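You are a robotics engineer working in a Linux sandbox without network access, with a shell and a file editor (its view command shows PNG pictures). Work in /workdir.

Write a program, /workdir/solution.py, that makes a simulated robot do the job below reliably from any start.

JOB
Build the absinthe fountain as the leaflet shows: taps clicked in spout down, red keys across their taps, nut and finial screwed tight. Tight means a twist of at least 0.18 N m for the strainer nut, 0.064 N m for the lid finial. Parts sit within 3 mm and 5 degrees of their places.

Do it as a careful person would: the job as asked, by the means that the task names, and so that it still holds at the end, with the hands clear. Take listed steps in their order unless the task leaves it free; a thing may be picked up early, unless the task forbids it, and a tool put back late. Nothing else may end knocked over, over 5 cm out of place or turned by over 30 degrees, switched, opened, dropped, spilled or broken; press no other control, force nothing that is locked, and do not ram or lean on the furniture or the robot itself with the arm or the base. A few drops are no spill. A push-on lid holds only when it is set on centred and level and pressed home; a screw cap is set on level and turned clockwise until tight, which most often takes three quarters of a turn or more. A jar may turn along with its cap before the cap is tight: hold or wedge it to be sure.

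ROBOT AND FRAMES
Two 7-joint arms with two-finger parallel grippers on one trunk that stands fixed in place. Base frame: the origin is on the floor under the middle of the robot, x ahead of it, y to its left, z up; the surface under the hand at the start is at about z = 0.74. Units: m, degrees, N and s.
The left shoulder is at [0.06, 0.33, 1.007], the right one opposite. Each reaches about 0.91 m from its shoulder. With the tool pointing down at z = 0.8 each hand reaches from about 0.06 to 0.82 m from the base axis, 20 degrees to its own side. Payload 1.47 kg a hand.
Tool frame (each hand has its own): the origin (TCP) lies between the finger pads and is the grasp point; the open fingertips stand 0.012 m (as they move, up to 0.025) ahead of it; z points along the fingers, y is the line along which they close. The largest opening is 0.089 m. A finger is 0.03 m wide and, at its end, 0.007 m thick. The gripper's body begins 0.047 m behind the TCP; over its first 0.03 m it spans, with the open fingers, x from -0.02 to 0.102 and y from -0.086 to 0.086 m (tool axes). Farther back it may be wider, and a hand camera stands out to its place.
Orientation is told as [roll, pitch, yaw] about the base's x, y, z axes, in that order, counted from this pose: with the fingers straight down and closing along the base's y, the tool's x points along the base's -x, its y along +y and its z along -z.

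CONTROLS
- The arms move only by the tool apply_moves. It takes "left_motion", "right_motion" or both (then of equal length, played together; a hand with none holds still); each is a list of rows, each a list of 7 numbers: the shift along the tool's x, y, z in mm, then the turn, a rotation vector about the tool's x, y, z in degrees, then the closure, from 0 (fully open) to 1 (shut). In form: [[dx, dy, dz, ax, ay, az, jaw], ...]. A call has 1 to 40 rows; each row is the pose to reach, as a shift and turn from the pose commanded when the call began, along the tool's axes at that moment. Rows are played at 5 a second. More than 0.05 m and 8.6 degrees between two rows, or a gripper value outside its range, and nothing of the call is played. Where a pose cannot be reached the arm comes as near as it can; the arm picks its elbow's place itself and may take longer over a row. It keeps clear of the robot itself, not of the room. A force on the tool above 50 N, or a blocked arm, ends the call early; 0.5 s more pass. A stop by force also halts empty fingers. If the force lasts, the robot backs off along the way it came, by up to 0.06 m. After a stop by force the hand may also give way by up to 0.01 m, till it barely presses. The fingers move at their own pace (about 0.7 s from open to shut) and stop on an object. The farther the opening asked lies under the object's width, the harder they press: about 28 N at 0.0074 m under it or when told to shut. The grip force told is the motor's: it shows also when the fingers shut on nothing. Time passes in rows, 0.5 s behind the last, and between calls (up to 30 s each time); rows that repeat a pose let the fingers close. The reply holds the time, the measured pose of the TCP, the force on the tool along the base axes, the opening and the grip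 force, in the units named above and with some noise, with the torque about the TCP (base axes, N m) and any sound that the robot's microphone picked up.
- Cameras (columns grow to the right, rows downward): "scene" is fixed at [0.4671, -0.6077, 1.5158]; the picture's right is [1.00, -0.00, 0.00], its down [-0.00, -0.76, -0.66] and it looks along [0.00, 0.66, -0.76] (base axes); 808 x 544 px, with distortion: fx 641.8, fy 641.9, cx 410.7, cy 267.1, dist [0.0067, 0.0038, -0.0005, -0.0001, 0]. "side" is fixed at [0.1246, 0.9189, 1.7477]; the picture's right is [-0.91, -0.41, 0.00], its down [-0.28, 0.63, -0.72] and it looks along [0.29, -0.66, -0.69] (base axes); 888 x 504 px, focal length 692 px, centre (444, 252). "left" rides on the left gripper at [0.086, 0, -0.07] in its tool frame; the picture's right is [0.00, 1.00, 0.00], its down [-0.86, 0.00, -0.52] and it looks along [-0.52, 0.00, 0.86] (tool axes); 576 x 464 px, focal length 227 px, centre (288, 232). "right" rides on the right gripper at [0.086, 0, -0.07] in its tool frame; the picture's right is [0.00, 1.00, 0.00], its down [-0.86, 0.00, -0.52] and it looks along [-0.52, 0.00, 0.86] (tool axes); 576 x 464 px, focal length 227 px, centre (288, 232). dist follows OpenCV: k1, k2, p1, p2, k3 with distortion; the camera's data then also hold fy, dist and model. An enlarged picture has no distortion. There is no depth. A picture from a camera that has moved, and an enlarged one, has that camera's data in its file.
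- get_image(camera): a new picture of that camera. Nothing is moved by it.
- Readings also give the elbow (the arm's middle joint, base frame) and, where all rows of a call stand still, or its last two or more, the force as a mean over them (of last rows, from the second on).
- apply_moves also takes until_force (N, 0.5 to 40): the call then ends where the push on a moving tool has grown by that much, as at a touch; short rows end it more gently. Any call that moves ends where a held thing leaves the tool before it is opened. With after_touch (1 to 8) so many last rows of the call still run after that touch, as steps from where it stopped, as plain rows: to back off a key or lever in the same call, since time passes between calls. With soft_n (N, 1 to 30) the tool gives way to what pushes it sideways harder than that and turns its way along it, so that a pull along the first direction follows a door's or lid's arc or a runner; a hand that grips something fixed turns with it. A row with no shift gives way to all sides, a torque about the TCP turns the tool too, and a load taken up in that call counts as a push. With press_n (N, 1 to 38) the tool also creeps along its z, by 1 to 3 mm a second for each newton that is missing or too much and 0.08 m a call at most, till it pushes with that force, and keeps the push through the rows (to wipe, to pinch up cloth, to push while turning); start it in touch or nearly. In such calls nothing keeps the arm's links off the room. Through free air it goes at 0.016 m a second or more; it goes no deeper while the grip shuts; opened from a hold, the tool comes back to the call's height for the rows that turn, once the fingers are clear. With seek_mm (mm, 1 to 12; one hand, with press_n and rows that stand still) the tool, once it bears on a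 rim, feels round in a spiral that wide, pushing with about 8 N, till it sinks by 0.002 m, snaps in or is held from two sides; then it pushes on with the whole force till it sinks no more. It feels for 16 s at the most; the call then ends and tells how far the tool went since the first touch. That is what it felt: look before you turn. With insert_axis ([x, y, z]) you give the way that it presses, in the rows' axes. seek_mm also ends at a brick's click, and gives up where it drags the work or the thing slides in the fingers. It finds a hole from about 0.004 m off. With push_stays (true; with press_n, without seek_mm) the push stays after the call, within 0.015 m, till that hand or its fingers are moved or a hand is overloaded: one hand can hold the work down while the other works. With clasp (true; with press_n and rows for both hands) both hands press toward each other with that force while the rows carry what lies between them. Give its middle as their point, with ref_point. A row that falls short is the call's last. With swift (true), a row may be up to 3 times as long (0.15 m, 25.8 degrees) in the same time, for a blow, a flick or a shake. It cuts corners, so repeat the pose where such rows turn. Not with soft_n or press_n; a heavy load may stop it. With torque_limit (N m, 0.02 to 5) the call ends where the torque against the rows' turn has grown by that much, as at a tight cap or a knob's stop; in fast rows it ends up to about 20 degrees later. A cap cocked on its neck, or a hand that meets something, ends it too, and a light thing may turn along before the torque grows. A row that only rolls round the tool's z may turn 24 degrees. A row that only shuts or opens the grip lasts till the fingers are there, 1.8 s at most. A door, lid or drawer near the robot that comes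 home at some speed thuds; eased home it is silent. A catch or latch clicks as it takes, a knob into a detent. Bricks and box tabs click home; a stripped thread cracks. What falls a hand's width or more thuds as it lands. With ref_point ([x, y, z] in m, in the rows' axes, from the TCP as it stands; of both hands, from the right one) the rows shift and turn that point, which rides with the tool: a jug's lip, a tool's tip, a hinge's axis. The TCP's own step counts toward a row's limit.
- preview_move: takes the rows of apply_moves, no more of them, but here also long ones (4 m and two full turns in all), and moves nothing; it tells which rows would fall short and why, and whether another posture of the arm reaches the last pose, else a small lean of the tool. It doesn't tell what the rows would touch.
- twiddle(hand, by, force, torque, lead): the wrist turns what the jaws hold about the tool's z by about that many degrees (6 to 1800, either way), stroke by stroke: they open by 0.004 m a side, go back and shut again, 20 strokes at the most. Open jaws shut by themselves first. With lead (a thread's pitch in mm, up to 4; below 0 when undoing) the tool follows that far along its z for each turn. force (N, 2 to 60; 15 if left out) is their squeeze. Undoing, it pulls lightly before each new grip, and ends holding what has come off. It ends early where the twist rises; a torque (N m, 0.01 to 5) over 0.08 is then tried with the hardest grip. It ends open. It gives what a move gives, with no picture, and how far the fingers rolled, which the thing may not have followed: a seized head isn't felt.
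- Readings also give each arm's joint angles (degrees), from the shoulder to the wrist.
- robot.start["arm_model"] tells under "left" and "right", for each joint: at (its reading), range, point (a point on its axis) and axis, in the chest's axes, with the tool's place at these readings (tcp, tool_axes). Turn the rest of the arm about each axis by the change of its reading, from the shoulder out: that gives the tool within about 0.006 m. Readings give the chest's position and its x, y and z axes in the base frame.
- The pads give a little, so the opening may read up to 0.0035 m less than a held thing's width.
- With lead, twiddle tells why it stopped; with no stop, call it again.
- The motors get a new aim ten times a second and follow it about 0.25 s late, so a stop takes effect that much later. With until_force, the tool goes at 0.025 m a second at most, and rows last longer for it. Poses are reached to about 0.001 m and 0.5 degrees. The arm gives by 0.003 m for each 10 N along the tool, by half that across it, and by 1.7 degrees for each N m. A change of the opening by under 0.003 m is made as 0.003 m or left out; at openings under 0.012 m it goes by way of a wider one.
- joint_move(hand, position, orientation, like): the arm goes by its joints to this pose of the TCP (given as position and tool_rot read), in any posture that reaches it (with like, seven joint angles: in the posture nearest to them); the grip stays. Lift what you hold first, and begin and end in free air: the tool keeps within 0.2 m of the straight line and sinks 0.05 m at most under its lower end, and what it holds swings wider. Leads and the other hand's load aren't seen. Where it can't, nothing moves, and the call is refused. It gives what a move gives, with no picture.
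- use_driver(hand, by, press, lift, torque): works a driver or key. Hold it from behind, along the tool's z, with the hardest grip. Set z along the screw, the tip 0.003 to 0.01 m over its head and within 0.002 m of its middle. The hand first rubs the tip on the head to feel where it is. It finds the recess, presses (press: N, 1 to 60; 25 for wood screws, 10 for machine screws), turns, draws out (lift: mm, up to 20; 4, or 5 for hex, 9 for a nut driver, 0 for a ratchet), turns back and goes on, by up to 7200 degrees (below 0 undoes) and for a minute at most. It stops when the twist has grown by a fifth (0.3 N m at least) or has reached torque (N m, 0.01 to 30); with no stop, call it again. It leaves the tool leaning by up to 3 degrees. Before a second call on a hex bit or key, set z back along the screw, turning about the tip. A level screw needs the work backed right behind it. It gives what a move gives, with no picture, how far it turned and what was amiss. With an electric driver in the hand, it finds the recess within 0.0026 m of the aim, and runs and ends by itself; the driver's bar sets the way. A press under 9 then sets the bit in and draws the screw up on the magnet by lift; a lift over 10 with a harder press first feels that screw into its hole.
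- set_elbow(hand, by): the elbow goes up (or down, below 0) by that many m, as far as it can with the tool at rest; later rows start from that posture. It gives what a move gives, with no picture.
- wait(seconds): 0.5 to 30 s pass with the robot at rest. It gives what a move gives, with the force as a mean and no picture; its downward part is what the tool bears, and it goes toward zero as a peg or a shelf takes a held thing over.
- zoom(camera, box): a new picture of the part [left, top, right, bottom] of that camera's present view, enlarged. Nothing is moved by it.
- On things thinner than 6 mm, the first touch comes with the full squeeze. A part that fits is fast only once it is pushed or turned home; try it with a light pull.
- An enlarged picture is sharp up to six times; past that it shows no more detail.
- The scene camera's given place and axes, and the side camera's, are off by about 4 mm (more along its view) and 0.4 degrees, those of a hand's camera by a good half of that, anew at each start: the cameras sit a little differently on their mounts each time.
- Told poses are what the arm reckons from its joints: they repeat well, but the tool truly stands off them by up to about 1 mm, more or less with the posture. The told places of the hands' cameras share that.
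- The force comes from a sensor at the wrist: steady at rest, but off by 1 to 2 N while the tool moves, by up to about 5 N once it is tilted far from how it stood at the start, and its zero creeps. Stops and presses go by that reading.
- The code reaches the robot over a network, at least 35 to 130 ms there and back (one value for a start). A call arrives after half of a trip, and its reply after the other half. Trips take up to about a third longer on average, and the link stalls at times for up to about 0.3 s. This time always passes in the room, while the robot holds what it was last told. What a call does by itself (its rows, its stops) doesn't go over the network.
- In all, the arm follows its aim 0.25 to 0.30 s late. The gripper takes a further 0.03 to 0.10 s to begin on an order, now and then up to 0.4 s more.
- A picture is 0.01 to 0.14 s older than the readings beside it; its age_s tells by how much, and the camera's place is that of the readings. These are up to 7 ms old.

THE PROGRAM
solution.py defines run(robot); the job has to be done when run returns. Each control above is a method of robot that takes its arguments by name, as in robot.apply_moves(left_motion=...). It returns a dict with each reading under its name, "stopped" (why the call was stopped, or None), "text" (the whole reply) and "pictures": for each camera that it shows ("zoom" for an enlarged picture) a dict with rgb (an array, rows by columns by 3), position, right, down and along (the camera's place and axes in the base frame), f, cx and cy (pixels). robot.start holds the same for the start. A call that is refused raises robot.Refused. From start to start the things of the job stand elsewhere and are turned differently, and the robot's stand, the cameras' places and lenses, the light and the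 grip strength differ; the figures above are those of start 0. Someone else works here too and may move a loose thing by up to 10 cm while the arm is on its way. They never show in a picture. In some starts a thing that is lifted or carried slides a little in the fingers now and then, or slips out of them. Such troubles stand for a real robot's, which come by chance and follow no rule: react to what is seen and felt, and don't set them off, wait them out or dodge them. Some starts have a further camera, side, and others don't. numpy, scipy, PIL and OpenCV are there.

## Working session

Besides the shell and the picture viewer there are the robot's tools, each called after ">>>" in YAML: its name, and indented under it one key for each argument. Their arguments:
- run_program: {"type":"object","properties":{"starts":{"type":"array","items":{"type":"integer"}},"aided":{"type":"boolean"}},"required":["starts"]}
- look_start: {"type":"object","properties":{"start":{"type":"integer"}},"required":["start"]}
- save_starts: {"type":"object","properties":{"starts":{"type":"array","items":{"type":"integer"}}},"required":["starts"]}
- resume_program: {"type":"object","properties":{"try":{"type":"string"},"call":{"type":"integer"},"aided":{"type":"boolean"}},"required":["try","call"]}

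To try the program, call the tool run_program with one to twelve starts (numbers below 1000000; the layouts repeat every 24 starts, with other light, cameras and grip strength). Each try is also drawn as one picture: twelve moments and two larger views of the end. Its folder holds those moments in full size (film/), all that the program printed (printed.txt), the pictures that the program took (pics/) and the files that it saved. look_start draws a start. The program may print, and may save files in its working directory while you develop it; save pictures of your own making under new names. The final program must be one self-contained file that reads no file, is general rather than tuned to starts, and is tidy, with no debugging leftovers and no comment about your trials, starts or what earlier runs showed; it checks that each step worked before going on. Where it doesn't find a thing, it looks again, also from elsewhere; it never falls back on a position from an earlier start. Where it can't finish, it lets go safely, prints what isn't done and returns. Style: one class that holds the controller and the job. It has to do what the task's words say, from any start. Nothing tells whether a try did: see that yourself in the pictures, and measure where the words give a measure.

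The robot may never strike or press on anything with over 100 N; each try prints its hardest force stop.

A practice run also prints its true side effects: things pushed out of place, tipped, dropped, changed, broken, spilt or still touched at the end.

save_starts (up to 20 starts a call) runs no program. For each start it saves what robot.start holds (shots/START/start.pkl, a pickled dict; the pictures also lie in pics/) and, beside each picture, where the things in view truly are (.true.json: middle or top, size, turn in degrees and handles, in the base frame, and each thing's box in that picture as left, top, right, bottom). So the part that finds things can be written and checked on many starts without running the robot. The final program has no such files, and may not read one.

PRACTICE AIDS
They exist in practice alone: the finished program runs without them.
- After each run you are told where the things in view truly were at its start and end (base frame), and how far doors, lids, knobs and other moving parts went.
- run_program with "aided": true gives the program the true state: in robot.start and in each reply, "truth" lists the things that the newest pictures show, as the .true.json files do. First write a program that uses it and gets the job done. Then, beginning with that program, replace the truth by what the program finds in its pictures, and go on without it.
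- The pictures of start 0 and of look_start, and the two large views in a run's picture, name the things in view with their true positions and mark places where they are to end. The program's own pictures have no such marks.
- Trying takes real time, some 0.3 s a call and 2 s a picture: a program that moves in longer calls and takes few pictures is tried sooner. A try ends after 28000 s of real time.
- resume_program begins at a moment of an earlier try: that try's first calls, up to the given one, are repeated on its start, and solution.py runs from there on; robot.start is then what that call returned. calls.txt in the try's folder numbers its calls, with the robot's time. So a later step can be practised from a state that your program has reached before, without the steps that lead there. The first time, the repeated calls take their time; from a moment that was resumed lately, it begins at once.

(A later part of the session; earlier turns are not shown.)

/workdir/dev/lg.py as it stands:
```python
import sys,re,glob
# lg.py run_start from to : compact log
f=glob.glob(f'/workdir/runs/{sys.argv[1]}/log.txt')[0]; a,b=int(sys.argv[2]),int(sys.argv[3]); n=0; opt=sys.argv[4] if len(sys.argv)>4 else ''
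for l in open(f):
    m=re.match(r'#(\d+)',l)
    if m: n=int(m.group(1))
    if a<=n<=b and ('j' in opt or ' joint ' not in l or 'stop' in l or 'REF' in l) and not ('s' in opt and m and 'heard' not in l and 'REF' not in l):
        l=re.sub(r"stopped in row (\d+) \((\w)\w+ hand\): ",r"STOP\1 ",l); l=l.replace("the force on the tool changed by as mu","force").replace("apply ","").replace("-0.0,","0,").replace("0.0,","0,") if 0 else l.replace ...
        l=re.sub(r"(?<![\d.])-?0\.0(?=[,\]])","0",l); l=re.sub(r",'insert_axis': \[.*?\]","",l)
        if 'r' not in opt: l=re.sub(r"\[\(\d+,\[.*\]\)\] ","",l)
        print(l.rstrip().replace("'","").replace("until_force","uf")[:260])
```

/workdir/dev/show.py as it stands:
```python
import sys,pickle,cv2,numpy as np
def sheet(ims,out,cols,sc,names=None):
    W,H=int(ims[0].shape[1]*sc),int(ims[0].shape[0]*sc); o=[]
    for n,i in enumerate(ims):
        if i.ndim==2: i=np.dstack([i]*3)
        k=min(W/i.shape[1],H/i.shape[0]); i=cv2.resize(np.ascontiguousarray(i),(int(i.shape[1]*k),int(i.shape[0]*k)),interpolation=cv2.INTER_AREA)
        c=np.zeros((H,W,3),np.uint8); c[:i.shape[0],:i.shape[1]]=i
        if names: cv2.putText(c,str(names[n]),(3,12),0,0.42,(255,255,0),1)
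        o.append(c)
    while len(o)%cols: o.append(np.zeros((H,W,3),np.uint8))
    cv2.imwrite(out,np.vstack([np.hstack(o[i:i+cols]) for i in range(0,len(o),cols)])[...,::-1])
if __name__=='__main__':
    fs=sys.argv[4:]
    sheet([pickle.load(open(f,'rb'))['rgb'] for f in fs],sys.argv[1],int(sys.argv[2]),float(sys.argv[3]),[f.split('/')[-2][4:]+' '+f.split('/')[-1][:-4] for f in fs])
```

View /workdir/runs/054_start1/film.png

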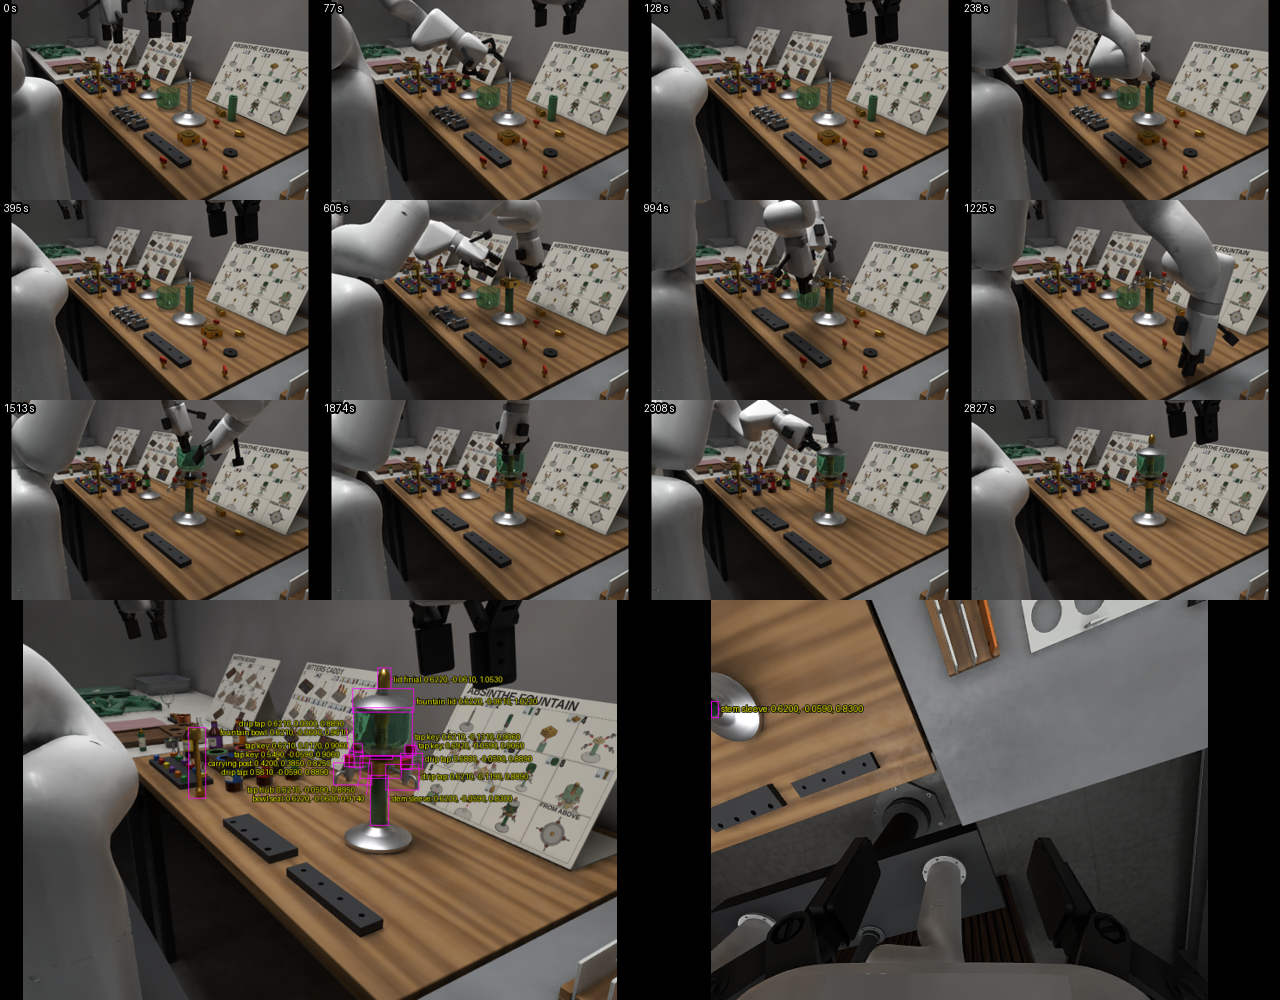

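```bash
cd /workdir; python3 dev/lg.py 054_start1 1001 1114 | cut -c1-190 | tail -75
```

```text
   twist -0.013 from 750
#1052 1880.0  r p=[618.6,-58.0,996.9] r=[0.2,10.2,145.9] F=[0.3,0,0.3] M=[-0.02,0.06,-0.03] w=40.5
#1053 1881.9 {swift: True} r p=[620.2,-61.7,997.3] r=[0.2,10.0,-94.0] F=[0,0.9,-0.2] M=[-0.16,0.02,-0.03] w=40.5
#1054 1883.1  r p=[620.3,-61.8,997.2] r=[0.2,10.0,-94.0] F=[0.1,1.1,-0.2] M=[-0.19,0.05,-0.01] w=25.5
#1055 1886.7 {torque_limit: 0.216} r p=[618.5,-58.2,996.6] r=[0.2,9.9,145.5] F=[0.7,0.7,0.4] M=[0,0.07,-0.04] w=25.5
   twist -0.043 from 870
#1056 1887.8  r p=[618.5,-58.3,996.7] r=[0.2,9.9,146.0] F=[0.4,-0.2,0.1] M=[0.01,0.07,-0.03] w=40.5
#1057 1889.7 {swift: True} r p=[620.4,-61.6,996.3] r=[0,10.0,-94.2] F=[0.3,1.2,-0.1] M=[-0.19,0.08,-0.01] w=40.5
#1058 1891.0  r p=[620.2,-62.0,996.8] r=[0,10.0,-94.1] F=[-1.0,0.2,0] M=[-0.15,0.1,0.01] w=25.2
#1059 1894.6 {torque_limit: 0.216} r p=[618.4,-58.2,996.2] r=[0.1,10.0,145.7] F=[0.1,1.0,0.5] M=[-0.02,0.07,-0.05] w=25.2
   twist -0.053 from 990
#1060 1895.8  r p=[618.4,-58.3,996.2] r=[0.1,10.0,145.7] F=[0.4,0.4,0.1] M=[-0.07,0.06,-0.03] w=40.5
#1061 1897.7 {swift: True} r p=[620.7,-61.7,995.9] r=[-0.2,10.1,-94.1] F=[0.5,1.0,-0.2] M=[-0.16,0.08,-0.02] w=40.5
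#1062 1899.1  r p=[620.4,-61.7,996.0] r=[-0.2,10.1,-94.1] F=[-0.6,0.6,0.1] M=[-0.16,0.12,0] w=25.5
#1063 1902.6 {torque_limit: 0.216} r p=[618.8,-58.4,995.5] r=[-0.1,10.1,145.7] F=[0.3,-0.2,0.3] M=[-0.01,0.14,-0.04] w=25.5
   twist -0.040 from 1110
#1064 1903.8  r p=[618.7,-58.4,995.5] r=[-0.1,10.1,145.7] F=[0.6,-0.1,0.3] M=[0,0.12,-0.02] w=40.5
#1065 1905.7 {swift: True} r p=[620.1,-61.6,995.7] r=[0,10.1,-94.4] F=[0.3,0.5,-0.4] M=[-0.1,0.08,-0.02] w=40.5
#1066 1906.9  r p=[620.3,-61.6,995.7] r=[0,10.1,-94.4] F=[1.3,1.0,-0.4] M=[-0.13,0.06,-0.01] w=25.5
#1067 1910.4 {torque_limit: 0.216} r p=[618.7,-58.4,995.4] r=[0,10.0,145.7] F=[0.8,0.2,0.2] M=[-0.01,0.13,-0.06] w=25.5
   twist -0.061 from 1230
#1068 1911.6  r p=[618.7,-58.5,995.4] r=[0,10.0,145.7] F=[0.6,0,0.2] M=[-0.03,0.12,-0.04] w=40.5
#1069 1913.5 {swift: True} r p=[620.1,-61.3,995.0] r=[0.1,10.1,-93.9] F=[0.3,0.5,-0.2] M=[-0.09,0.05,-0.02] w=40.5
#1070 1914.9  r p=[620.2,-61.6,994.8] r=[0.1,10.1,-94.5] F=[1.6,0.8,-0.1] M=[-0.12,0.04,-0.03] w=25.2
#1071 1919.2 {torque_limit: 0.216} r p=[618.9,-58.6,994.5] r=[0.1,10.0,145.8] F=[-0.1,0.3,0.2] M=[-0.02,0.07,-0.05] w=25.2
   twist -0.051 from 1350
#1072 1921.2  r p=[618.8,-58.5,995.2] r=[0.1,10.0,145.8] F=[0.6,-0.1,0.1] M=[-0.03,0.11,-0.03] w=39.9
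#1073 1923.1 {swift: True} r p=[620.1,-61.7,995.3] r=[0.1,9.8,-94.3] F=[-0.3,1.0,-0.2] M=[-0.15,0,-0.03] w=40.5
#1074 1924.4  r p=[620.1,-61.7,995.0] r=[0.1,9.8,-94.4] F=[0.4,0.8,0] M=[-0.15,0.03,-0.02] w=25.5
#1075 1927.9 {torque_limit: 0.216} r p=[618.7,-58.4,994.6] r=[0.1,10.0,145.6] F=[0.5,0.2,0.6] M=[-0.02,0.14,-0.05] w=25.5
   twist -0.051 from 1470
#1076 1929.1  r p=[618.7,-58.4,994.6] r=[0.1,10.0,145.6] F=[0.6,0,0.5] M=[-0.02,0.13,-0.04] w=40.5
#1077 1930.9 {swift: True} r p=[620.0,-61.7,995.0] r=[-0.1,10.2,-94.3] F=[0.6,1.2,0.2] M=[-0.2,0.1,-0.02] w=40.5
#1078 1932.2  r p=[620.2,-62.0,994.5] r=[-0.1,10.1,-94.3] F=[0.9,0.2,0.3] M=[-0.11,0.04,0] w=25.5
#1079 1935.8 {torque_limit: 0.216} r p=[618.4,-58.3,994.1] r=[0,10.0,145.5] F=[0.3,-0.1,0.5] M=[0.03,0.12,-0.05] w=25.5
   twist -0.050 from 1590
#1080 1937.0  r p=[618.3,-58.3,994.1] r=[0,10.0,145.5] F=[0.6,-0.2,0.4] M=[0,0.1,-0.03] w=40.5
#1081 1938.9 {swift: True} r p=[620.0,-62.0,994.2] r=[0,10.1,-94.1] F=[-0.2,1.0,0.2] M=[-0.18,0,-0.04] w=40.5
#1082 1940.1  r p=[620.1,-62.2,994.0] r=[0,10.1,-94.1] F=[-0.7,0.5,0] M=[-0.14,0.07,0] w=25.2
#1083 1943.7 {torque_limit: 0.216} r p=[618.4,-58.3,993.5] r=[0,10.0,145.7] F=[0,-0.1,-0.1] M=[0,0.08,-0.01] w=25.2
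   twist -0.010 from 1710
#1084 1944.8  r p=[618.4,-58.3,993.5] r=[0,10.0,145.7] F=[0.4,0.1,0] M=[-0.03,0.07,-0.03] w=39.9
#1085 1946.6 {swift: True} r p=[619.4,-61.2,994.3] r=[0,10.1,-94.2] F=[-0.3,0.9,0.6] M=[-0.17,0.02,-0.01] w=40.5
#1086 1948.7  r p=[620.2,-61.9,993.1] r=[0,10.1,-94.3] F=[1.5,0.2,-0.1] M=[-0.14,0.07,-0.01] w=25.5
#1087 1952.3 {torque_limit: 0.216} r p=[618.5,-58.3,992.7] r=[0,10.0,145.7] F=[-0.6,0,0.1] M=[0.03,0.07,-0.05] w=25.5
   twist -0.049 from 1830
#1088 1954.2  r p=[618.4,-58.3,993.5] r=[0,10.0,145.7] F=[0.6,0.1,0.2] M=[-0.04,0.1,-0.03] w=40.5
#1089 1956.1 {swift: True} r p=[620.7,-61.8,993.8] r=[-0.1,10.0,-94.3] F=[-0.1,0.6,0.5] M=[-0.13,-0.02,-0.02] w=40.5
#1090 1957.4  r p=[620.1,-62.0,993.1] r=[-0.1,10.0,-94.3] F=[0.7,0.7,-0.1] M=[-0.12,-0.04,0] w=25.5
#1091 1961.0 {torque_limit: 0.216} r p=[618.2,-58.2,992.7] r=[0,9.9,145.6] F=[-0.4,0.5,0.2] M=[-0.01,0.06,-0.05] w=25.5
   twist -0.051 from 1950
#1092 1962.2  r p=[618.5,-58.9,992.9] r=[0,9.9,145.6] F=[0.2,-0.2,0.2] M=[0.01,0.06,-0.02] w=40.5
#1093 1964.1 {swift: True} r p=[620.3,-62.0,992.8] r=[0.2,9.9,-94.3] F=[0.2,0.8,-0.4] M=[-0.12,0.04,-0.02] w=40.5
#1094 1965.4  r p=[620.1,-62.1,992.7] r=[0.1,9.9,-94.3] F=[-0.5,0.6,-0.4] M=[-0.1,0.04,-0.02] w=25.2
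#1095 1967.6 {torque_limit: 0.216} r p=[617.8,-60.4,992.6] r=[0.2,9.8,-159.2] F=[0.2,0.5,0.2] M=[-0.06,0.12,-0.03] w=25.2
   twist -0.031 from 2070
#1096 1968.8  r p=[617.8,-60.4,992.7] r=[0.2,9.8,-159.2] F=[0.6,0.3,0.2] M=[-0.08,0.1,-0.01] w=40.5
#1097 1969.9 {swift: True} r p=[619.8,-62.0,993.1] r=[0,10.3,-94.0] F=[0.1,1.0,-0.2] M=[-0.17,0.04,-0.02] w=40.5
#1098 1971.1  r p=[620.2,-62.4,992.7] r=[0,10.3,-94.1] F=[0.9,0.5,-0.2] M=[-0.16,0.01,-0.03] w=25.5
#1099 1972.2 {swift: True} r p=[617.8,-60.8,992.2] r=[0,10.2,-154.6] F=[0.3,0.6,-0.1] M=[-0.1,0.02,0.31] w=26.1
   twist 0.309 from 2135
== #1099 1972s the nut is tight at 0.33 N m
#1100 1973.4  r p=[617.8,-60.8,992.3] r=[0,10.2,-155.1] F=[0.2,0.5,0.2] M=[-0.11,0.06,-0.02] w=40.5
#1101 1975.6  r p=[609.0,-65.2,1051.6] r=[0,10.2,-155.1] F=[0.3,0.4,0.4] M=[-0.08,0.07,-0.01] w=40.5
   m1107_79_foot q=0.42/1940 d=[0.5,0.5,1.4] r=[0,0,0] q=0.68/288 d=[-0.6,0.2,-0.4] r=[-0.9,-0.3,-0.3]
   inspect nut [ 0.1 -0.2 -0.8] [-0.4  0.2 -1. ]
== #1107 1985s the nut sits: 0.9 mm, 0.5 degrees
#1110 1997.2  r p=[624.0,-103.8,1030.3] r=[-14.6,4.4,145.6] F=[0.2,0.6,0.1] M=[-0.12,0.06,-0.02] w=88.8
   m1114_80_foot q=0.34/5666 d=[2.6,-0.5,-0.7] r=[0,0,8.7]
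   m1114_81_foot q=0.47/6076 d=[4.7,-1.7,0.3] r=[0,0,14.9]
   m1114_82_foot q=0.46/6103 d=[1.1,-0.2,2.4] r=[0,0,0.1]
   m1114_83_foot q=0.46/6103 d=[1.1,-0.3,2.4] r=[0,0,-14.9]
   m1114_84_foot q=0.35/5909 d=[1.8,-0.2,1.9] r=[0,0,-10.9]
   m1114_85_foot q=0.36/5821 d=[4.7,-1.7,0.6] r=[0,0,3.8]
== step lid at call 1114 clock 1999.4 real 3047 cpu 611
```

```bash
cd /workdir; for s in 6 7; do echo --- $s; grep -h "^==\|inspect\|heard" runs/054_start$s/log.txt | cut -c1-200 | sed -n '/step seal/,$p' | head -60; done
```

```text
--- 6
== step seal at call 663 clock 1125.9 real 1594 cpu 259
== take seal at [ 0.606 -0.133  0.738] w=42 right lean 20 cost 1.6 -> right lean 20 cost 1.1 
== #672 1144s SETBACK the seal isn't where it was
== step seal at call 672 clock 1143.6 real 1610 cpu 261
== step seal at call 709 clock 1225.8 real 1759 cpu 347
== take seal at [ 0.615 -0.193  0.738] w=42 right lean 20 cost 1.6 -> right lean 20 cost 1.1 
   inspect seal [-0.8  0.7 -0.4] [ 0.1 -0.3 -1.4]
== #754 1331s the seal sits: 1.1 mm, 0.3 degrees
== step bowl at call 754 clock 1330.8 real 1863 cpu 362
== take bowl at [0.815 0.166 0.739] w=5.5 left lean 30 cost 1.5 -> left lean 30 cost 1.0 
   inspect bowl [-0.3 -0.1 -0.7] [ 0.2 -0.1 -0.3]
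== #803 1431s the bowl sits: 0.8 mm, 0.2 degrees
== step nut at call 803 clock 1430.7 real 2000 cpu 399
== take nut at [ 0.646 -0.199  0.749] w=22 right lean 32 cost 2.0 -> left lean 30 cost 1.4 RELAY
== #833 1510s SETBACK no way for the left arm
== step nut at call 833 clock 1509.7 real 2088 cpu 429
== take nut at [ 0.402 -0.082  0.941] w=22 held -> left lean 30 cost 1.7 RELAY
== take nut at [0.472 0.039 0.942] w=25.6 held -> left lean 30 cost 1.4 
== step nut at call 885 clock 1607.2 real 2246 cpu 453
== step nut at call 922 clock 1684.1 real 2430 cpu 570
#961 1768.6 apply [(3,[-0.0,-2.0,0.0,-0.6,0.0,-0.8,0.8])]  r p=[694.8,-179.7,896.1] r=[0.2,-40.0,91.8] F=[-0.3,0.1,0.1] M=[-0.02,-0.03,-0.05] w=19.6  heard: thud
== #973 1786s the hub is set in the middle of its play of 14.3 degrees
== step nut at call 981 clock 1796.3 real 2648 cpu 635
== turning right lean 10 arc 70..-50 cost 4.6
   inspect nut [-0.1  0.1  6.2] [ 0.1 -0.2  0.1]
== #1083 2038s the nut is tight at 0.30 N m
   inspect nut [-0.2  0.1 -0.9] [-0.3  0.3  0.1]
== #1096 2060s the nut sits: 0.9 mm, 0.4 degrees
== step lid at call 1105 clock 2081.7 real 3197 cpu 722
== take lid at [0.651 0.278 0.738] w=22 left lean 30 cost 1.7 -> left lean 30 cost 1.1 
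== #1180 2222s SETBACK the lid stops 6 mm short of its seat
== step lid at call 1180 clock 2222.4 real 3412 cpu 728
== take lid at [ 0.692 -0.065  1.031] w=22 held -> left lean 30 cost 1.1 
   inspect lid [-0.8  0.9  1. ] [-0.1 -0.1 -0.6]
== #1244 2320s the lid sits: 1.6 mm, 0.1 degrees
== step finial at call 1244 clock 2319.9 real 3572 cpu 751
== step finial at call 1282 clock 2403.7 real 3701 cpu 825
== take finial at [ 0.695 -0.258  0.756] w=23 right lean 20 cost 1.7 -> right lean 80 cost 1.9 
== step finial at call 1323 clock 2502.7 real 3828 cpu 832
== turning left lean 40 arc 30..-60 cost 7.3
   inspect finial [-0.1  0.1  2.8] [-0.4 -0.2 -1.3]
== #1402 2650s the finial is tight at 0.23 N m
   inspect finial [ 0.2  0.4 -0. ] [-0.2 -0.3 -3.7]
== #1412 2663s the finial sits: 0.4 mm, 0.3 degrees
== step key at call 1421 clock 2680.3 real 4665 cpu 930
== #1434 2730s SETBACK the key isn't seen in its place
== step key at call 1434 clock 2729.7 real 4702 cpu 935
== step key at call 1470 clock 2800.2 real 4851 cpu 1034
== #1482 2849s SETBACK the key isn't seen in its place
== step key at call 1482 clock 2849.0 real 4890 cpu 1038
== step key at call 1564 clock 3042.8 real 5270 cpu 1273
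   inspect key [ 0.3 -0.1 -0.3] [-1.3 -0.  11.8]
== #1577 3095s the key is off its seat: 0.4 mm, 11.9 degrees
   inspect key [-0.2 -0.2 -0.5] [-0.2  0.  -1.4]
== #1602 3140s the key sits: 0.6 mm, 1.4 degrees
== step key at call 1602 clock 3139.7 real 5364 cpu 1283
   inspect key [-0.6  0.3 -0. ] [ -0.1   0.  -33.3]
== #1616 3163s the key is off its seat: 0.7 mm, 33.3 degrees
   inspect key [0.1 0.  0.3] [  0.1  -0.1 -17.7]
== #1643 3212s the key is off its seat: 0.4 mm, 17.7 degrees
--- 7
== step seal at call 696 clock 1196.7 real 1764 cpu 320
== take seal at [ 0.649 -0.158  0.74 ] w=42 right lean 30 cost 1.5 -> right lean 30 cost 1.2 
   inspect seal [0.8 0.6 0. ] [-0.2  0.1 -0.1]
== #736 1264s the seal sits: 1.0 mm, 0.3 degrees
== step bowl at call 736 clock 1263.8 real 1841 cpu 333
== take bowl at [0.764 0.247 0.739] w=5.5 left lean 20 cost 1.3 -> left lean 20 cost 0.8 
   inspect bowl [-0.4  1.9  3.7] [-0.1 -0.1  0.6]
== #798 1368s the bowl is off its seat: 4.2 mm, 0.2 degrees
== step bowl at call 798 clock 1367.6 real 2003 cpu 354
   inspect bowl [-1.3  0.2 -0.4] [-0.  -0.   1.3]
== #811 1397s the bowl sits: 1.4 mm, 0.0 degrees
== step nut at call 811 clock 1397.3 real 2032 cpu 360
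== take nut at [ 0.868 -0.23   0.754] w=22 right lean 32 cost 3.2 -> left lean 10 cost 1.1 RELAY
== #840 1467s SETBACK no way for the left arm
== step nut at call 840 clock 1466.9 real 2110 cpu 381
== take nut at [ 0.408 -0.113  0.919] w=22 held -> left lean 10 cost 1.1 RELAY
== take nut at [0.503 0.017 0.953] w=25.6 held -> left lean 10 cost 1.1 
== step nut at call 890 clock 1559.0 real 2274 cpu 400
== step nut at call 928 clock 1639.1 real 2457 cpu 514
== #977 1738s the hub is set in the middle of its play of 11.1 degrees
== step nut at call 987 clock 1750.7 real 2683 cpu 574
== turning left lean 10 arc 50..-70 cost 4.6
   inspect nut [0.1 0.1 6.9] [-0.3  0.5  1. ]
#1088 1989.7 apply [(2,[-0.0,0.0,0.0,0.0,0.0,-0.0,1.0])]  l p=[665.7,89.5,994.9] r=[-0.5,10.0,-144.3] F=[-3.7,1.3,0.9] M=[0.06,0.16,-0.04] w=26.0 stopped in row 2 (left hand): the force on the tool pa
== #1090 1992s the nut is tight at 0.32 N m
   inspect nut [-0.8 -0.4 -1.5] [-0.5  0.4  2.1]
== #1102 2013s the nut sits: 1.7 mm, 0.6 degrees
== step lid at call 1113 clock 2040.2 real 3271 cpu 682
== take lid at [0.57  0.407 0.739] w=22 left lean 10 cost 1.5 -> left lean 10 cost 1.1 
   inspect lid [-0.6 -1.5  0.6] [-0.   0.2  4. ]
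== #1154 2139s the lid sits: 1.7 mm, 0.2 degrees
== step finial at call 1154 clock 2138.7 real 3378 cpu 701
== take finial at [0.404 0.005 0.754] w=23 right lean 20 cost 1.8 -> right lean 80 cost 2.1 
== step finial at call 1195 clock 2219.5 real 3486 cpu 708
== turning left lean 10 arc 70..-50 cost 6.3
   inspect finial [0.1 0.1 3.2] [-0.2 -0.4 -0.1]
== #1265 2353s the finial is tight at 0.28 N m
   inspect finial [-0.   0.1  0.3] [-0.1 -0.3 -0. ]
== #1278 2371s the finial sits: 0.3 mm, 0.3 degrees
== step key at call 1290 clock 2398.8 real 4215 cpu 821
   inspect key [-0.4  0.3 -0.3] [ 0.  -0.1 -4. ]
== #1305 2452s the key is off its seat: 0.6 mm, 4.0 degrees
== #1310 2464s SETBACK no hand can get at the key
== step key at call 1310 clock 2464.1 real 4270 cpu 828
== step key at call 1347 clock 2535.1 real 4413 cpu 915
   inspect key [-0.4  0.3 -0.2] [ 0.  -0.  -3.6]
== #1362 2588s the key sits: 0.5 mm, 3.6 degrees
== step key at call 1362 clock 2588.3 real 4457 cpu 919
== #1375 2611s SETBACK the key isn't seen in its place
== step key at call 1375 clock 2611.1 real 4481 cpu 924
== step key at call 1411 clock 2689.2 real 4644 cpu 1023
== #1425 2744s SETBACK the key isn't seen in its place
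== step key at call 1425 clock 2743.5 real 4686 cpu 1028
== step key at call 1464 clock 2826.7 real 4835 cpu 1116
== #1479 2880s SETBACK the key isn't seen in its place
== step key at call 1479 clock 2880.5 real 4876 cpu 1121
== step key at call 1517 clock 2958.8 real 5023 cpu 1209
== #1532 3014s SETBACK the key isn't seen in its place
== step key at call 1532 clock 3013.6 real 5071 cpu 1214
```

```bash
cd /workdir; python3 dev/lg.py 054_start6 945 975 | cut -c1-170; echo; python3 dev/lg.py 054_start7 1078 1092 | cut -c1-260
```

```text
#945 1749.8  r p=[667.6,-176.8,896.2] r=[0,-40.0,78.1] F=[0.4,-0.8,0.2] M=[0.01,-0.03,-0.05] w=20.0
#946 1751.0  r p=[666.7,-176.8,896.3] r=[-0.2,-39.9,77.1] F=[3.1,-0.1,-1.1] M=[-0.02,-0.08,-0.07] w=20.4
#947 1752.2  r p=[667.4,-176.9,896.3] r=[0.2,-40.0,78.0] F=[1.6,-0.5,0.1] M=[0.01,-0.07,-0.06] w=20.0
#948 1753.4  r p=[669.2,-177.1,896.0] r=[0.2,-40.0,79.0] F=[-0.5,0.2,-0.1] M=[-0.01,-0.06,-0.07] w=19.6
#949 1754.5  r p=[671.0,-177.7,896.3] r=[0.2,-40.0,80.3] F=[-0.7,-0.1,0.3] M=[-0.02,-0.07,-0.08] w=19.6
#950 1755.7  r p=[672.7,-177.8,896.5] r=[0.1,-40.0,81.0] F=[-0.3,0,0.2] M=[-0.01,-0.03,-0.04] w=19.6
#951 1756.9  r p=[675.0,-178.0,896.3] r=[0.1,-40.0,82.0] F=[-0.6,0.3,-0.1] M=[-0.03,-0.07,-0.07] w=19.6
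#952 1758.1  r p=[677.0,-178.9,896.6] r=[0.1,-40.0,83.1] F=[-0.5,-0.2,-0.1] M=[0.03,-0.06,-0.06] w=19.6
#953 1759.2  r p=[678.9,-178.5,896.6] r=[0.1,-40.0,84.0] F=[-1.0,0.1,0.1] M=[-0.02,-0.11,-0.12] w=19.6
#954 1760.4  r p=[681.0,-179.0,896.2] r=[0.2,-40.0,85.0] F=[-0.7,0.1,-0.4] M=[0.03,-0.09,-0.09] w=19.6
#955 1761.6  r p=[682.4,-178.7,896.6] r=[0.2,-40.0,86.0] F=[-0.6,0.4,0.2] M=[-0.06,-0.06,-0.07] w=19.6
#956 1762.8  r p=[684.8,-179.1,896.2] r=[0.2,-40.0,87.0] F=[-0.8,-0.4,0.1] M=[-0.02,-0.03,-0.04] w=20.0
#957 1763.9  r p=[686.9,-179.6,896.5] r=[0.2,-40.0,88.1] F=[-1.0,-0.2,0.2] M=[0.01,-0.04,-0.05] w=20.0
#958 1765.1  r p=[688.7,-179.1,896.4] r=[0.2,-40.0,89.1] F=[-0.7,-0.1,0.2] M=[-0.03,-0.05,-0.05] w=20.0
#959 1766.3  r p=[691.3,-179.0,896.4] r=[0.2,-40.0,90.1] F=[-0.5,0.4,0.3] M=[-0.05,-0.04,-0.05] w=19.6
#960 1767.4  r p=[692.5,-179.7,896.0] r=[0.2,-40.0,91.1] F=[-1.4,0.2,0.3] M=[-0.01,-0.08,-0.09] w=20.0
#961 1768.6  r p=[694.8,-179.7,896.1] r=[0.2,-40.0,91.8] F=[-0.3,0.1,0.1] M=[-0.02,-0.03,-0.05] w=19.6  heard: thud
#962 1769.8  r p=[696.8,-179.5,896.1] r=[0.2,-40.0,93.1] F=[-0.4,0.4,-0.2] M=[-0.03,-0.04,-0.04] w=19.6
#963 1771.0  r p=[698.6,-178.9,896.1] r=[0.2,-40.0,94.1] F=[-0.4,0,-0.1] M=[0.01,-0.04,-0.06] w=19.6
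#964 1772.2  r p=[700.6,-178.8,896.4] r=[0.2,-40.0,95.1] F=[-0.5,0.2,-0.1] M=[0,-0.05,-0.06] w=19.6
#965 1773.3  r p=[703.0,-179.0,896.5] r=[0.2,-40.0,96.1] F=[-1.0,0.2,0.3] M=[-0.04,-0.08,-0.08] w=20.0
#966 1774.5  r p=[704.5,-178.5,896.3] r=[0.2,-40.0,97.1] F=[-0.9,-0.1,0.1] M=[-0.03,-0.06,-0.06] w=20.0
#967 1775.7  r p=[706.6,-178.4,896.4] r=[0.2,-40.0,98.1] F=[-1.1,-0.2,0] M=[0.02,-0.06,-0.07] w=20.0
#968 1776.9  r p=[708.7,-177.7,896.5] r=[0.3,-40.0,99.1] F=[-0.9,-0.3,0] M=[0,-0.04,-0.05] w=20.0
#969 1778.0  r p=[710.4,-177.6,896.7] r=[0.3,-40.0,100.1] F=[-2.8,0.5,0.3] M=[-0.01,-0.04,-0.06] w=20.0
#970 1781.4  r p=[684.0,-179.6,896.3] r=[-0.2,-40.0,86.6] F=[0.2,0,0.1] M=[-0.03,-0.03,-0.06] w=20.0
#971 1783.0  r p=[692.2,-178.9,896.0] r=[-0.2,-39.9,90.9] F=[-0.2,0.4,0.1] M=[-0.05,-0.02,-0.03] w=19.6
#972 1784.0  r p=[692.1,-179.1,896.3] r=[-0.2,-39.9,90.9] F=[-0.2,0.3,0.2] M=[-0.05,-0.02,-0.04] w=19.6
#973 1786.2  r p=[692.6,-218.7,943.1] r=[-0.3,-39.9,90.9] F=[-0.5,0.2,0] M=[-0.02,-0.05,-0.07] w=19.6
== #973 1786s the hub is set in the middle of its play of 14.3 degrees

#1078 1972.4  l p=[669.6,91.5,995.0] r=[0.1,10.1,95.5] F=[0.2,-0.3,0] M=[0.04,0.03,-0.02] w=40.4
#1079 1974.2 {swift: True} l p=[667.7,88.2,995.7] r=[0.2,9.9,-144.4] F=[0.2,-0.1,0.3] M=[0.02,0.05,-0.01] w=40.4
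#1080 1975.4  l p=[667.6,88.3,995.2] r=[0.1,9.9,-144.5] F=[-0.3,0.3,0.1] M=[0,0.03,0] w=26.0
#1081 1979.2 {torque_limit: 0.216} l p=[669.3,92.1,994.7] r=[0,9.9,95.6] F=[0.3,0,0.2] M=[0.06,0.01,-0.02] w=26.0
   twist -0.021 from 1950
#1082 1980.4  l p=[669.3,92.1,994.7] r=[0,9.9,95.6] F=[0,-0.3,0.1] M=[0.06,0.01,-0.02] w=40.4
#1083 1982.3 {swift: True} l p=[667.8,87.9,994.3] r=[0,10.3,-144.4] F=[0.1,-0.1,-0.1] M=[0.02,0.03,-0.02] w=40.4
#1084 1983.5  l p=[667.7,88.0,994.2] r=[0,10.3,-144.4] F=[-0.2,0.2,-0.2] M=[0.01,0.01,-0.03] w=25.6
#1085 1985.8 {torque_limit: 0.216} l p=[667.4,90.8,993.9] r=[-0.1,10.2,150.3] F=[0.2,0.1,0.1] M=[0.04,0.05,0] w=25.6
   twist -0.001 from 2070
#1086 1987.0  l p=[667.4,90.8,993.9] r=[-0.1,10.2,150.3] F=[0.3,-0.2,0.2] M=[0.03,0.06,-0.01] w=40.4
#1087 1988.2 {swift: True} l p=[667.7,89.0,994.7] r=[0.2,10.3,-144.2] F=[0.3,-0.1,0.4] M=[0,0.05,-0.01] w=40.4
#1088 1989.7  l p=[665.7,89.5,994.9] r=[-0.5,10.0,-144.3] F=[-3.7,1.3,0.9] M=[0.06,0.16,-0.04] w=26.0 STOP2 the force on the tool passed its limit a heard: thud,thud,thud
#1089 1990.9 {swift: True} l p=[667.0,92.7,994.5] r=[-0.1,10.0,155.0] F=[-5.2,4.5,1.5] M=[0,0.28,0.11] w=26.0
   twist 0.113 from 2135
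#1090 1991.7 {swift: True} l p=[669.8,92.6,994.3] r=[-0.1,10.2,137.4] F=[-0.5,2.6,0.7] M=[-0.02,-0.03,0.3] w=25.2
   twist 0.302 from 2196
== #1090 1992s the nut is tight at 0.32 N m
#1091 1992.9  l p=[669.1,91.5,994.0] r=[-0.1,10.2,136.8] F=[0.3,0,0.2] M=[0,0.05,-0.02] w=40.4
#1092 1995.1  l p=[661.0,99.0,1053.0] r=[-0.1,10.2,136.8] F=[0.5,-0.1,0] M=[0.02,0.07,-0.02] w=40.4
```

```bash
cd /workdir; for d in runs/0[3-5]*; do f=$d/log.txt; [ -f $f ] || continue; awk -v d=$d '/^== step/{k=$3} /twist .* from/{t=$4} /^== turning/{t=0} /heard: .*thud|passed its limit/{ s=$0; sub(/apply.*\]\)\]/,"",s); print d, k, "t=" t, substr(s,1,170)} /is tight at/{print d, "   TIGHT", $5, "t=" t}' $f; done | cut -c6-230 | tail -70
```

```text
043_start8    TIGHT nut t=0
045_start8 nut t=0 #1329 2784.8  {'torque_limit': 0.08} l p=[617.7,88.3,993.0] r=[0.0,9.9,-157.4] F=[2.4,1.2,-0.7] M=[-0.05,-0.1,0.04] w=25.6 stopped in row 4 (left hand): the torque grew b
047_start8 nut t=0 #1318 2737.2  {'press_n': 8,'insert_axis': [-0.17192910027940955,-0.0,0.9851093261547739],'push_stays': True} l p=[620.5,91.9,993.4] r=[-0.1,10.1,140.6] F=[-3.3,3.2,6.7] 
048_start8 nut t=0 #1319 2739.7   l p=[620.3,88.8,995.1] r=[0.1,10.6,158.3] F=[4.9,-3.7,-0.4] M=[-0.11,-0.08,0.04] w=25.6  heard: thud
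048_start8 nut t=0 #1339 2777.9   l p=[620.7,87.5,997.2] r=[0.4,10.2,166.2] F=[-0.6,0.5,0.9] M=[-0.24,0.02,0.05] w=25.6  heard: thud
048_start8 nut t=0 #1353 2801.7   l p=[619.8,87.1,997.3] r=[-0.3,10.0,166.3] F=[-3.2,0.6,-0.6] M=[0.01,-0.01,0.19] w=25.9  heard: thud
051_start8    TIGHT nut t=2196
051_start8    TIGHT finial t=1067
052_start0    TIGHT nut t=2135
052_start0    TIGHT finial t=1071
052_start2    TIGHT nut t=2196
052_start2    TIGHT finial t=1085
052_start3    TIGHT nut t=2196
052_start3    TIGHT finial t=1080
052_start5    TIGHT nut t=2135
052_start5    TIGHT finial t=1080
053_start8    TIGHT nut t=2135
053_start8    TIGHT finial t=1080
054_start1    TIGHT nut t=2135
054_start1    TIGHT finial t=1073
054_start6 nut t= #961 1768.6   r p=[694.8,-179.7,896.1] r=[0.2,-40.0,91.8] F=[-0.3,0.1,0.1] M=[-0.02,-0.03,-0.05] w=19.6  heard: thud
054_start6    TIGHT nut t=2214
054_start6    TIGHT finial t=1079
054_start7 nut t=2070 #1088 1989.7   l p=[665.7,89.5,994.9] r=[-0.5,10.0,-144.3] F=[-3.7,1.3,0.9] M=[0.06,0.16,-0.04] w=26.0 stopped in row 2 (left hand): the force on the tool passed its limi
054_start7    TIGHT nut t=2196
054_start7    TIGHT finial t=1087
```

```bash
cd /workdir; ls runs/054_start1 | grep jpg | sed -n '60,110p' | tr '\n' ' '; echo; cat dev/lib.py | head -40; grep -n "def turned_key" -A28 src/*.py | cut -d- -f3- | head -50
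```

```text
m0784_60_sleeve.jpg m0793_61_seal.jpg m0814_62_seal.jpg m0824_63_foot.jpg m0834_64_bowl.jpg m0857_65_bowl.jpg m0867_66_foot.jpg m0878_67_nut.jpg m0878_68_nut.jpg m0894_69_nut.jpg m0909_70_nut.jpg m0934_71_nut.jpg m1001_72_foot.jpg m1001_73_foot.jpg m1001_74_foot.jpg m1001_75_foot.jpg m1001_76_foot.jpg m1001_77_foot.jpg m1015_78_foot.jpg m1107_79_foot.jpg m1114_80_foot.jpg m1114_81_foot.jpg m1114_82_foot.jpg m1114_83_foot.jpg m1114_84_foot.jpg m1114_85_foot.jpg m1123_86_lid.jpg m1145_87_lid.jpg m1159_88_lid.jpg m1168_89_foot.jpg m1178_90_finial.jpg m1178_91_finial.jpg m1178_92_finial.jpg m1201_93_finial.jpg m1224_94_foot.jpg m1289_95_foot.jpg m1299_00_foot.jpg m1299_01_foot.jpg m1299_96_foot.jpg m1299_97_foot.jpg m1299_98_foot.jpg m1299_99_foot.jpg m1311_02_sleeve.jpg m1353_03_foot.jpg m1353_04_foot.jpg m1353_05_foot.jpg m1353_06_foot.jpg m1353_07_foot.jpg m1353_08_foot.jpg m1366_09_sleeve.jpg m1404_10_foot.jpg 
import glob,pickle,json,sys
sys.path.insert(0,'/workdir/dev')
from show import sheet
open('/workdir/tmp/all.py','w').write(''.join(open(f).read() for f in sorted(glob.glob('/workdir/src/*.py')))); exec(compile(open('/workdir/tmp/all.py').read(),'/workdir/tmp/all.py','exec'))
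def loadp(f): return pickle.load(open(f,'rb'))
def toolof(P,h):
    L=P['read']; return pose(L[h+'_position'],Rotation.from_euler('xyz',L[h+'_tool_rot'],degrees=True).as_matrix()@DOWN)
def camof(P): return pose(P['position'],np.stack([P['right'],P['down'],P['along']],1))
def proj(P,pts,C=None):
    C=camof(P) if C is None else C
    p=(pts-C[:3,3])@C[:3,:3]; return p[...,:2]/p[...,2:]*P['f']+[P['cx'],P['cy']]
def draw(P,solids,C=None,sc=1,gain=1,col=(0,255,0),im=None,sp=1*MM):
    C=camof(P) if C is None else C
    if im is None: im=cv2.resize((255*(P['rgb']/255.)**(1/gain)).astype(np.uint8),None,fx=sc,fy=sc,interpolation=cv2.INTER_CUBIC)
    p,t=edges(solids,C[:3,3],sp); p=p[(p-C[:3,3])@C[:3,2]>0.01]
    for u,v in proj(P,p,C)*sc:
        if 0<=u<im.shape[1] and 0<=v<im.shape[0]: im[int(v),int(u)]=col
    return im
NONE=np.zeros(0,SOLID)
def drawv(v,P,solids,sc=1,gain=1.3,col=(0,255,0),im=None,sp=1*MM,block=None):
    if im is None: im=cv2.resize((255*(P['rgb']/255.)**(1/gain)).astype(np.uint8),None,fx=sc,fy=sc,interpolation=cv2.INTER_CUBIC)
    p,t=edges(solids,v.eye,sp); p=p[(p-v.eye)@v.camera[:3,2]>0.01]
    p=p[~hidden(v.blockers if block is None else block,v.eye,p,0.3*MM)]
    for u,w in (project(v,p)+0.5)*sc:
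        if 0<=u<im.shape[1] and 0<=w<im.shape[0]: im[int(w),int(u)]=col
    return im
CAL0={'left':np.array([-0.61,-1.97,-2.69]),'right':np.array([3.69,-0.21,-4.07])}
def oldview(P,h,w=None,cal=CAL0):
    C=camof(P); T=C@np.linalg.inv(CAMERA); C=T@shift(*-cal[h])@CAMERA
    return make_view(P,C,NONE if w is None else moved(T,gripper(w)[:12]))
def rect(v,P,T,u,w,ppm,grid=5,gain=1.5,solids=None):
    """picture resampled on the plane x-z of frame T; u,w limits in mm"""
    U,W=np.meshgrid(np.arange(u[0],u[1],1/ppm),np.arange(w[1],w[0],-1/ppm))
    px=project(v,apply(T,np.stack([U,0*U,W],-1)*MM))
    src=(255*(P['rgb']/255.)**(1/gain)).astype(np.uint8)
    im=cv2.remap(src,px[...,0],px[...,1],cv2.INTER_CUBIC)
    if solids is not None:
        p,t=edges(solids,v.eye,0.4*MM); p=p[~hidden(v.blockers,v.eye,p,0.3*MM)]; Ti=np.linalg.inv(T); e=apply(Ti,v.eye); q=apply(Ti,p); q=e+(q-e)*(e[1]/(e[1]-q[:,1]))[:,None]
        for a,b in zip((q[:,0]/MM-u[0])*ppm,(w[1]-q[:,2]/MM)*ppm):
            if 0<=a<im.shape[1]-1 and 0<=b<im.shape[0]-1: im[int(b+.5),int(a+.5)]=(0,255,0)
src/d_vision.py:148:def turned_key(view, at):
    """A standing key's pose, turned so that its wing is as wide as the red patch in every direction; None if no turn fits."""
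    red = view.colours @ (1, 0.7, 0) > 0.3
    patches = cv2.findContours(red.astype(np.uint8), cv2.RETR_EXTERNAL, cv2.CHAIN_APPROX_NONE)[0]
    if not patches:
        return None
    centre = project(view, apply(at, WING_CORE.mean(0))).tolist()
    patch = max(patches, key=lambda outline: cv2.pointPolygonTest(outline, centre, True))
    ways, poses = rot(2, np.arange(0, 180, 2))[:, :2, 0].T, at @ turn(2, np.arange(-90, 90, 0.25))
    cores = project(view, np.array([apply(turned, WING_CORE) for turned in poses]))
    rims = (np.ptp(patch[:, 0] @ ways, axis=0) - np.ptp(cores @ ways, axis=1)) / 2 * np.linalg.norm(view.eye - at[:3, 3]) / view.f
    best = np.abs(rims - np.median(rims, 1)[:, None]).mean(1).argmin()
    fits = np.abs(rims[best] - WING_RIM).mean() < MM and cv2.pointPolygonTest(patch, centre, True) > -0.02 * view.f
    return poses[best] if fits else None
```

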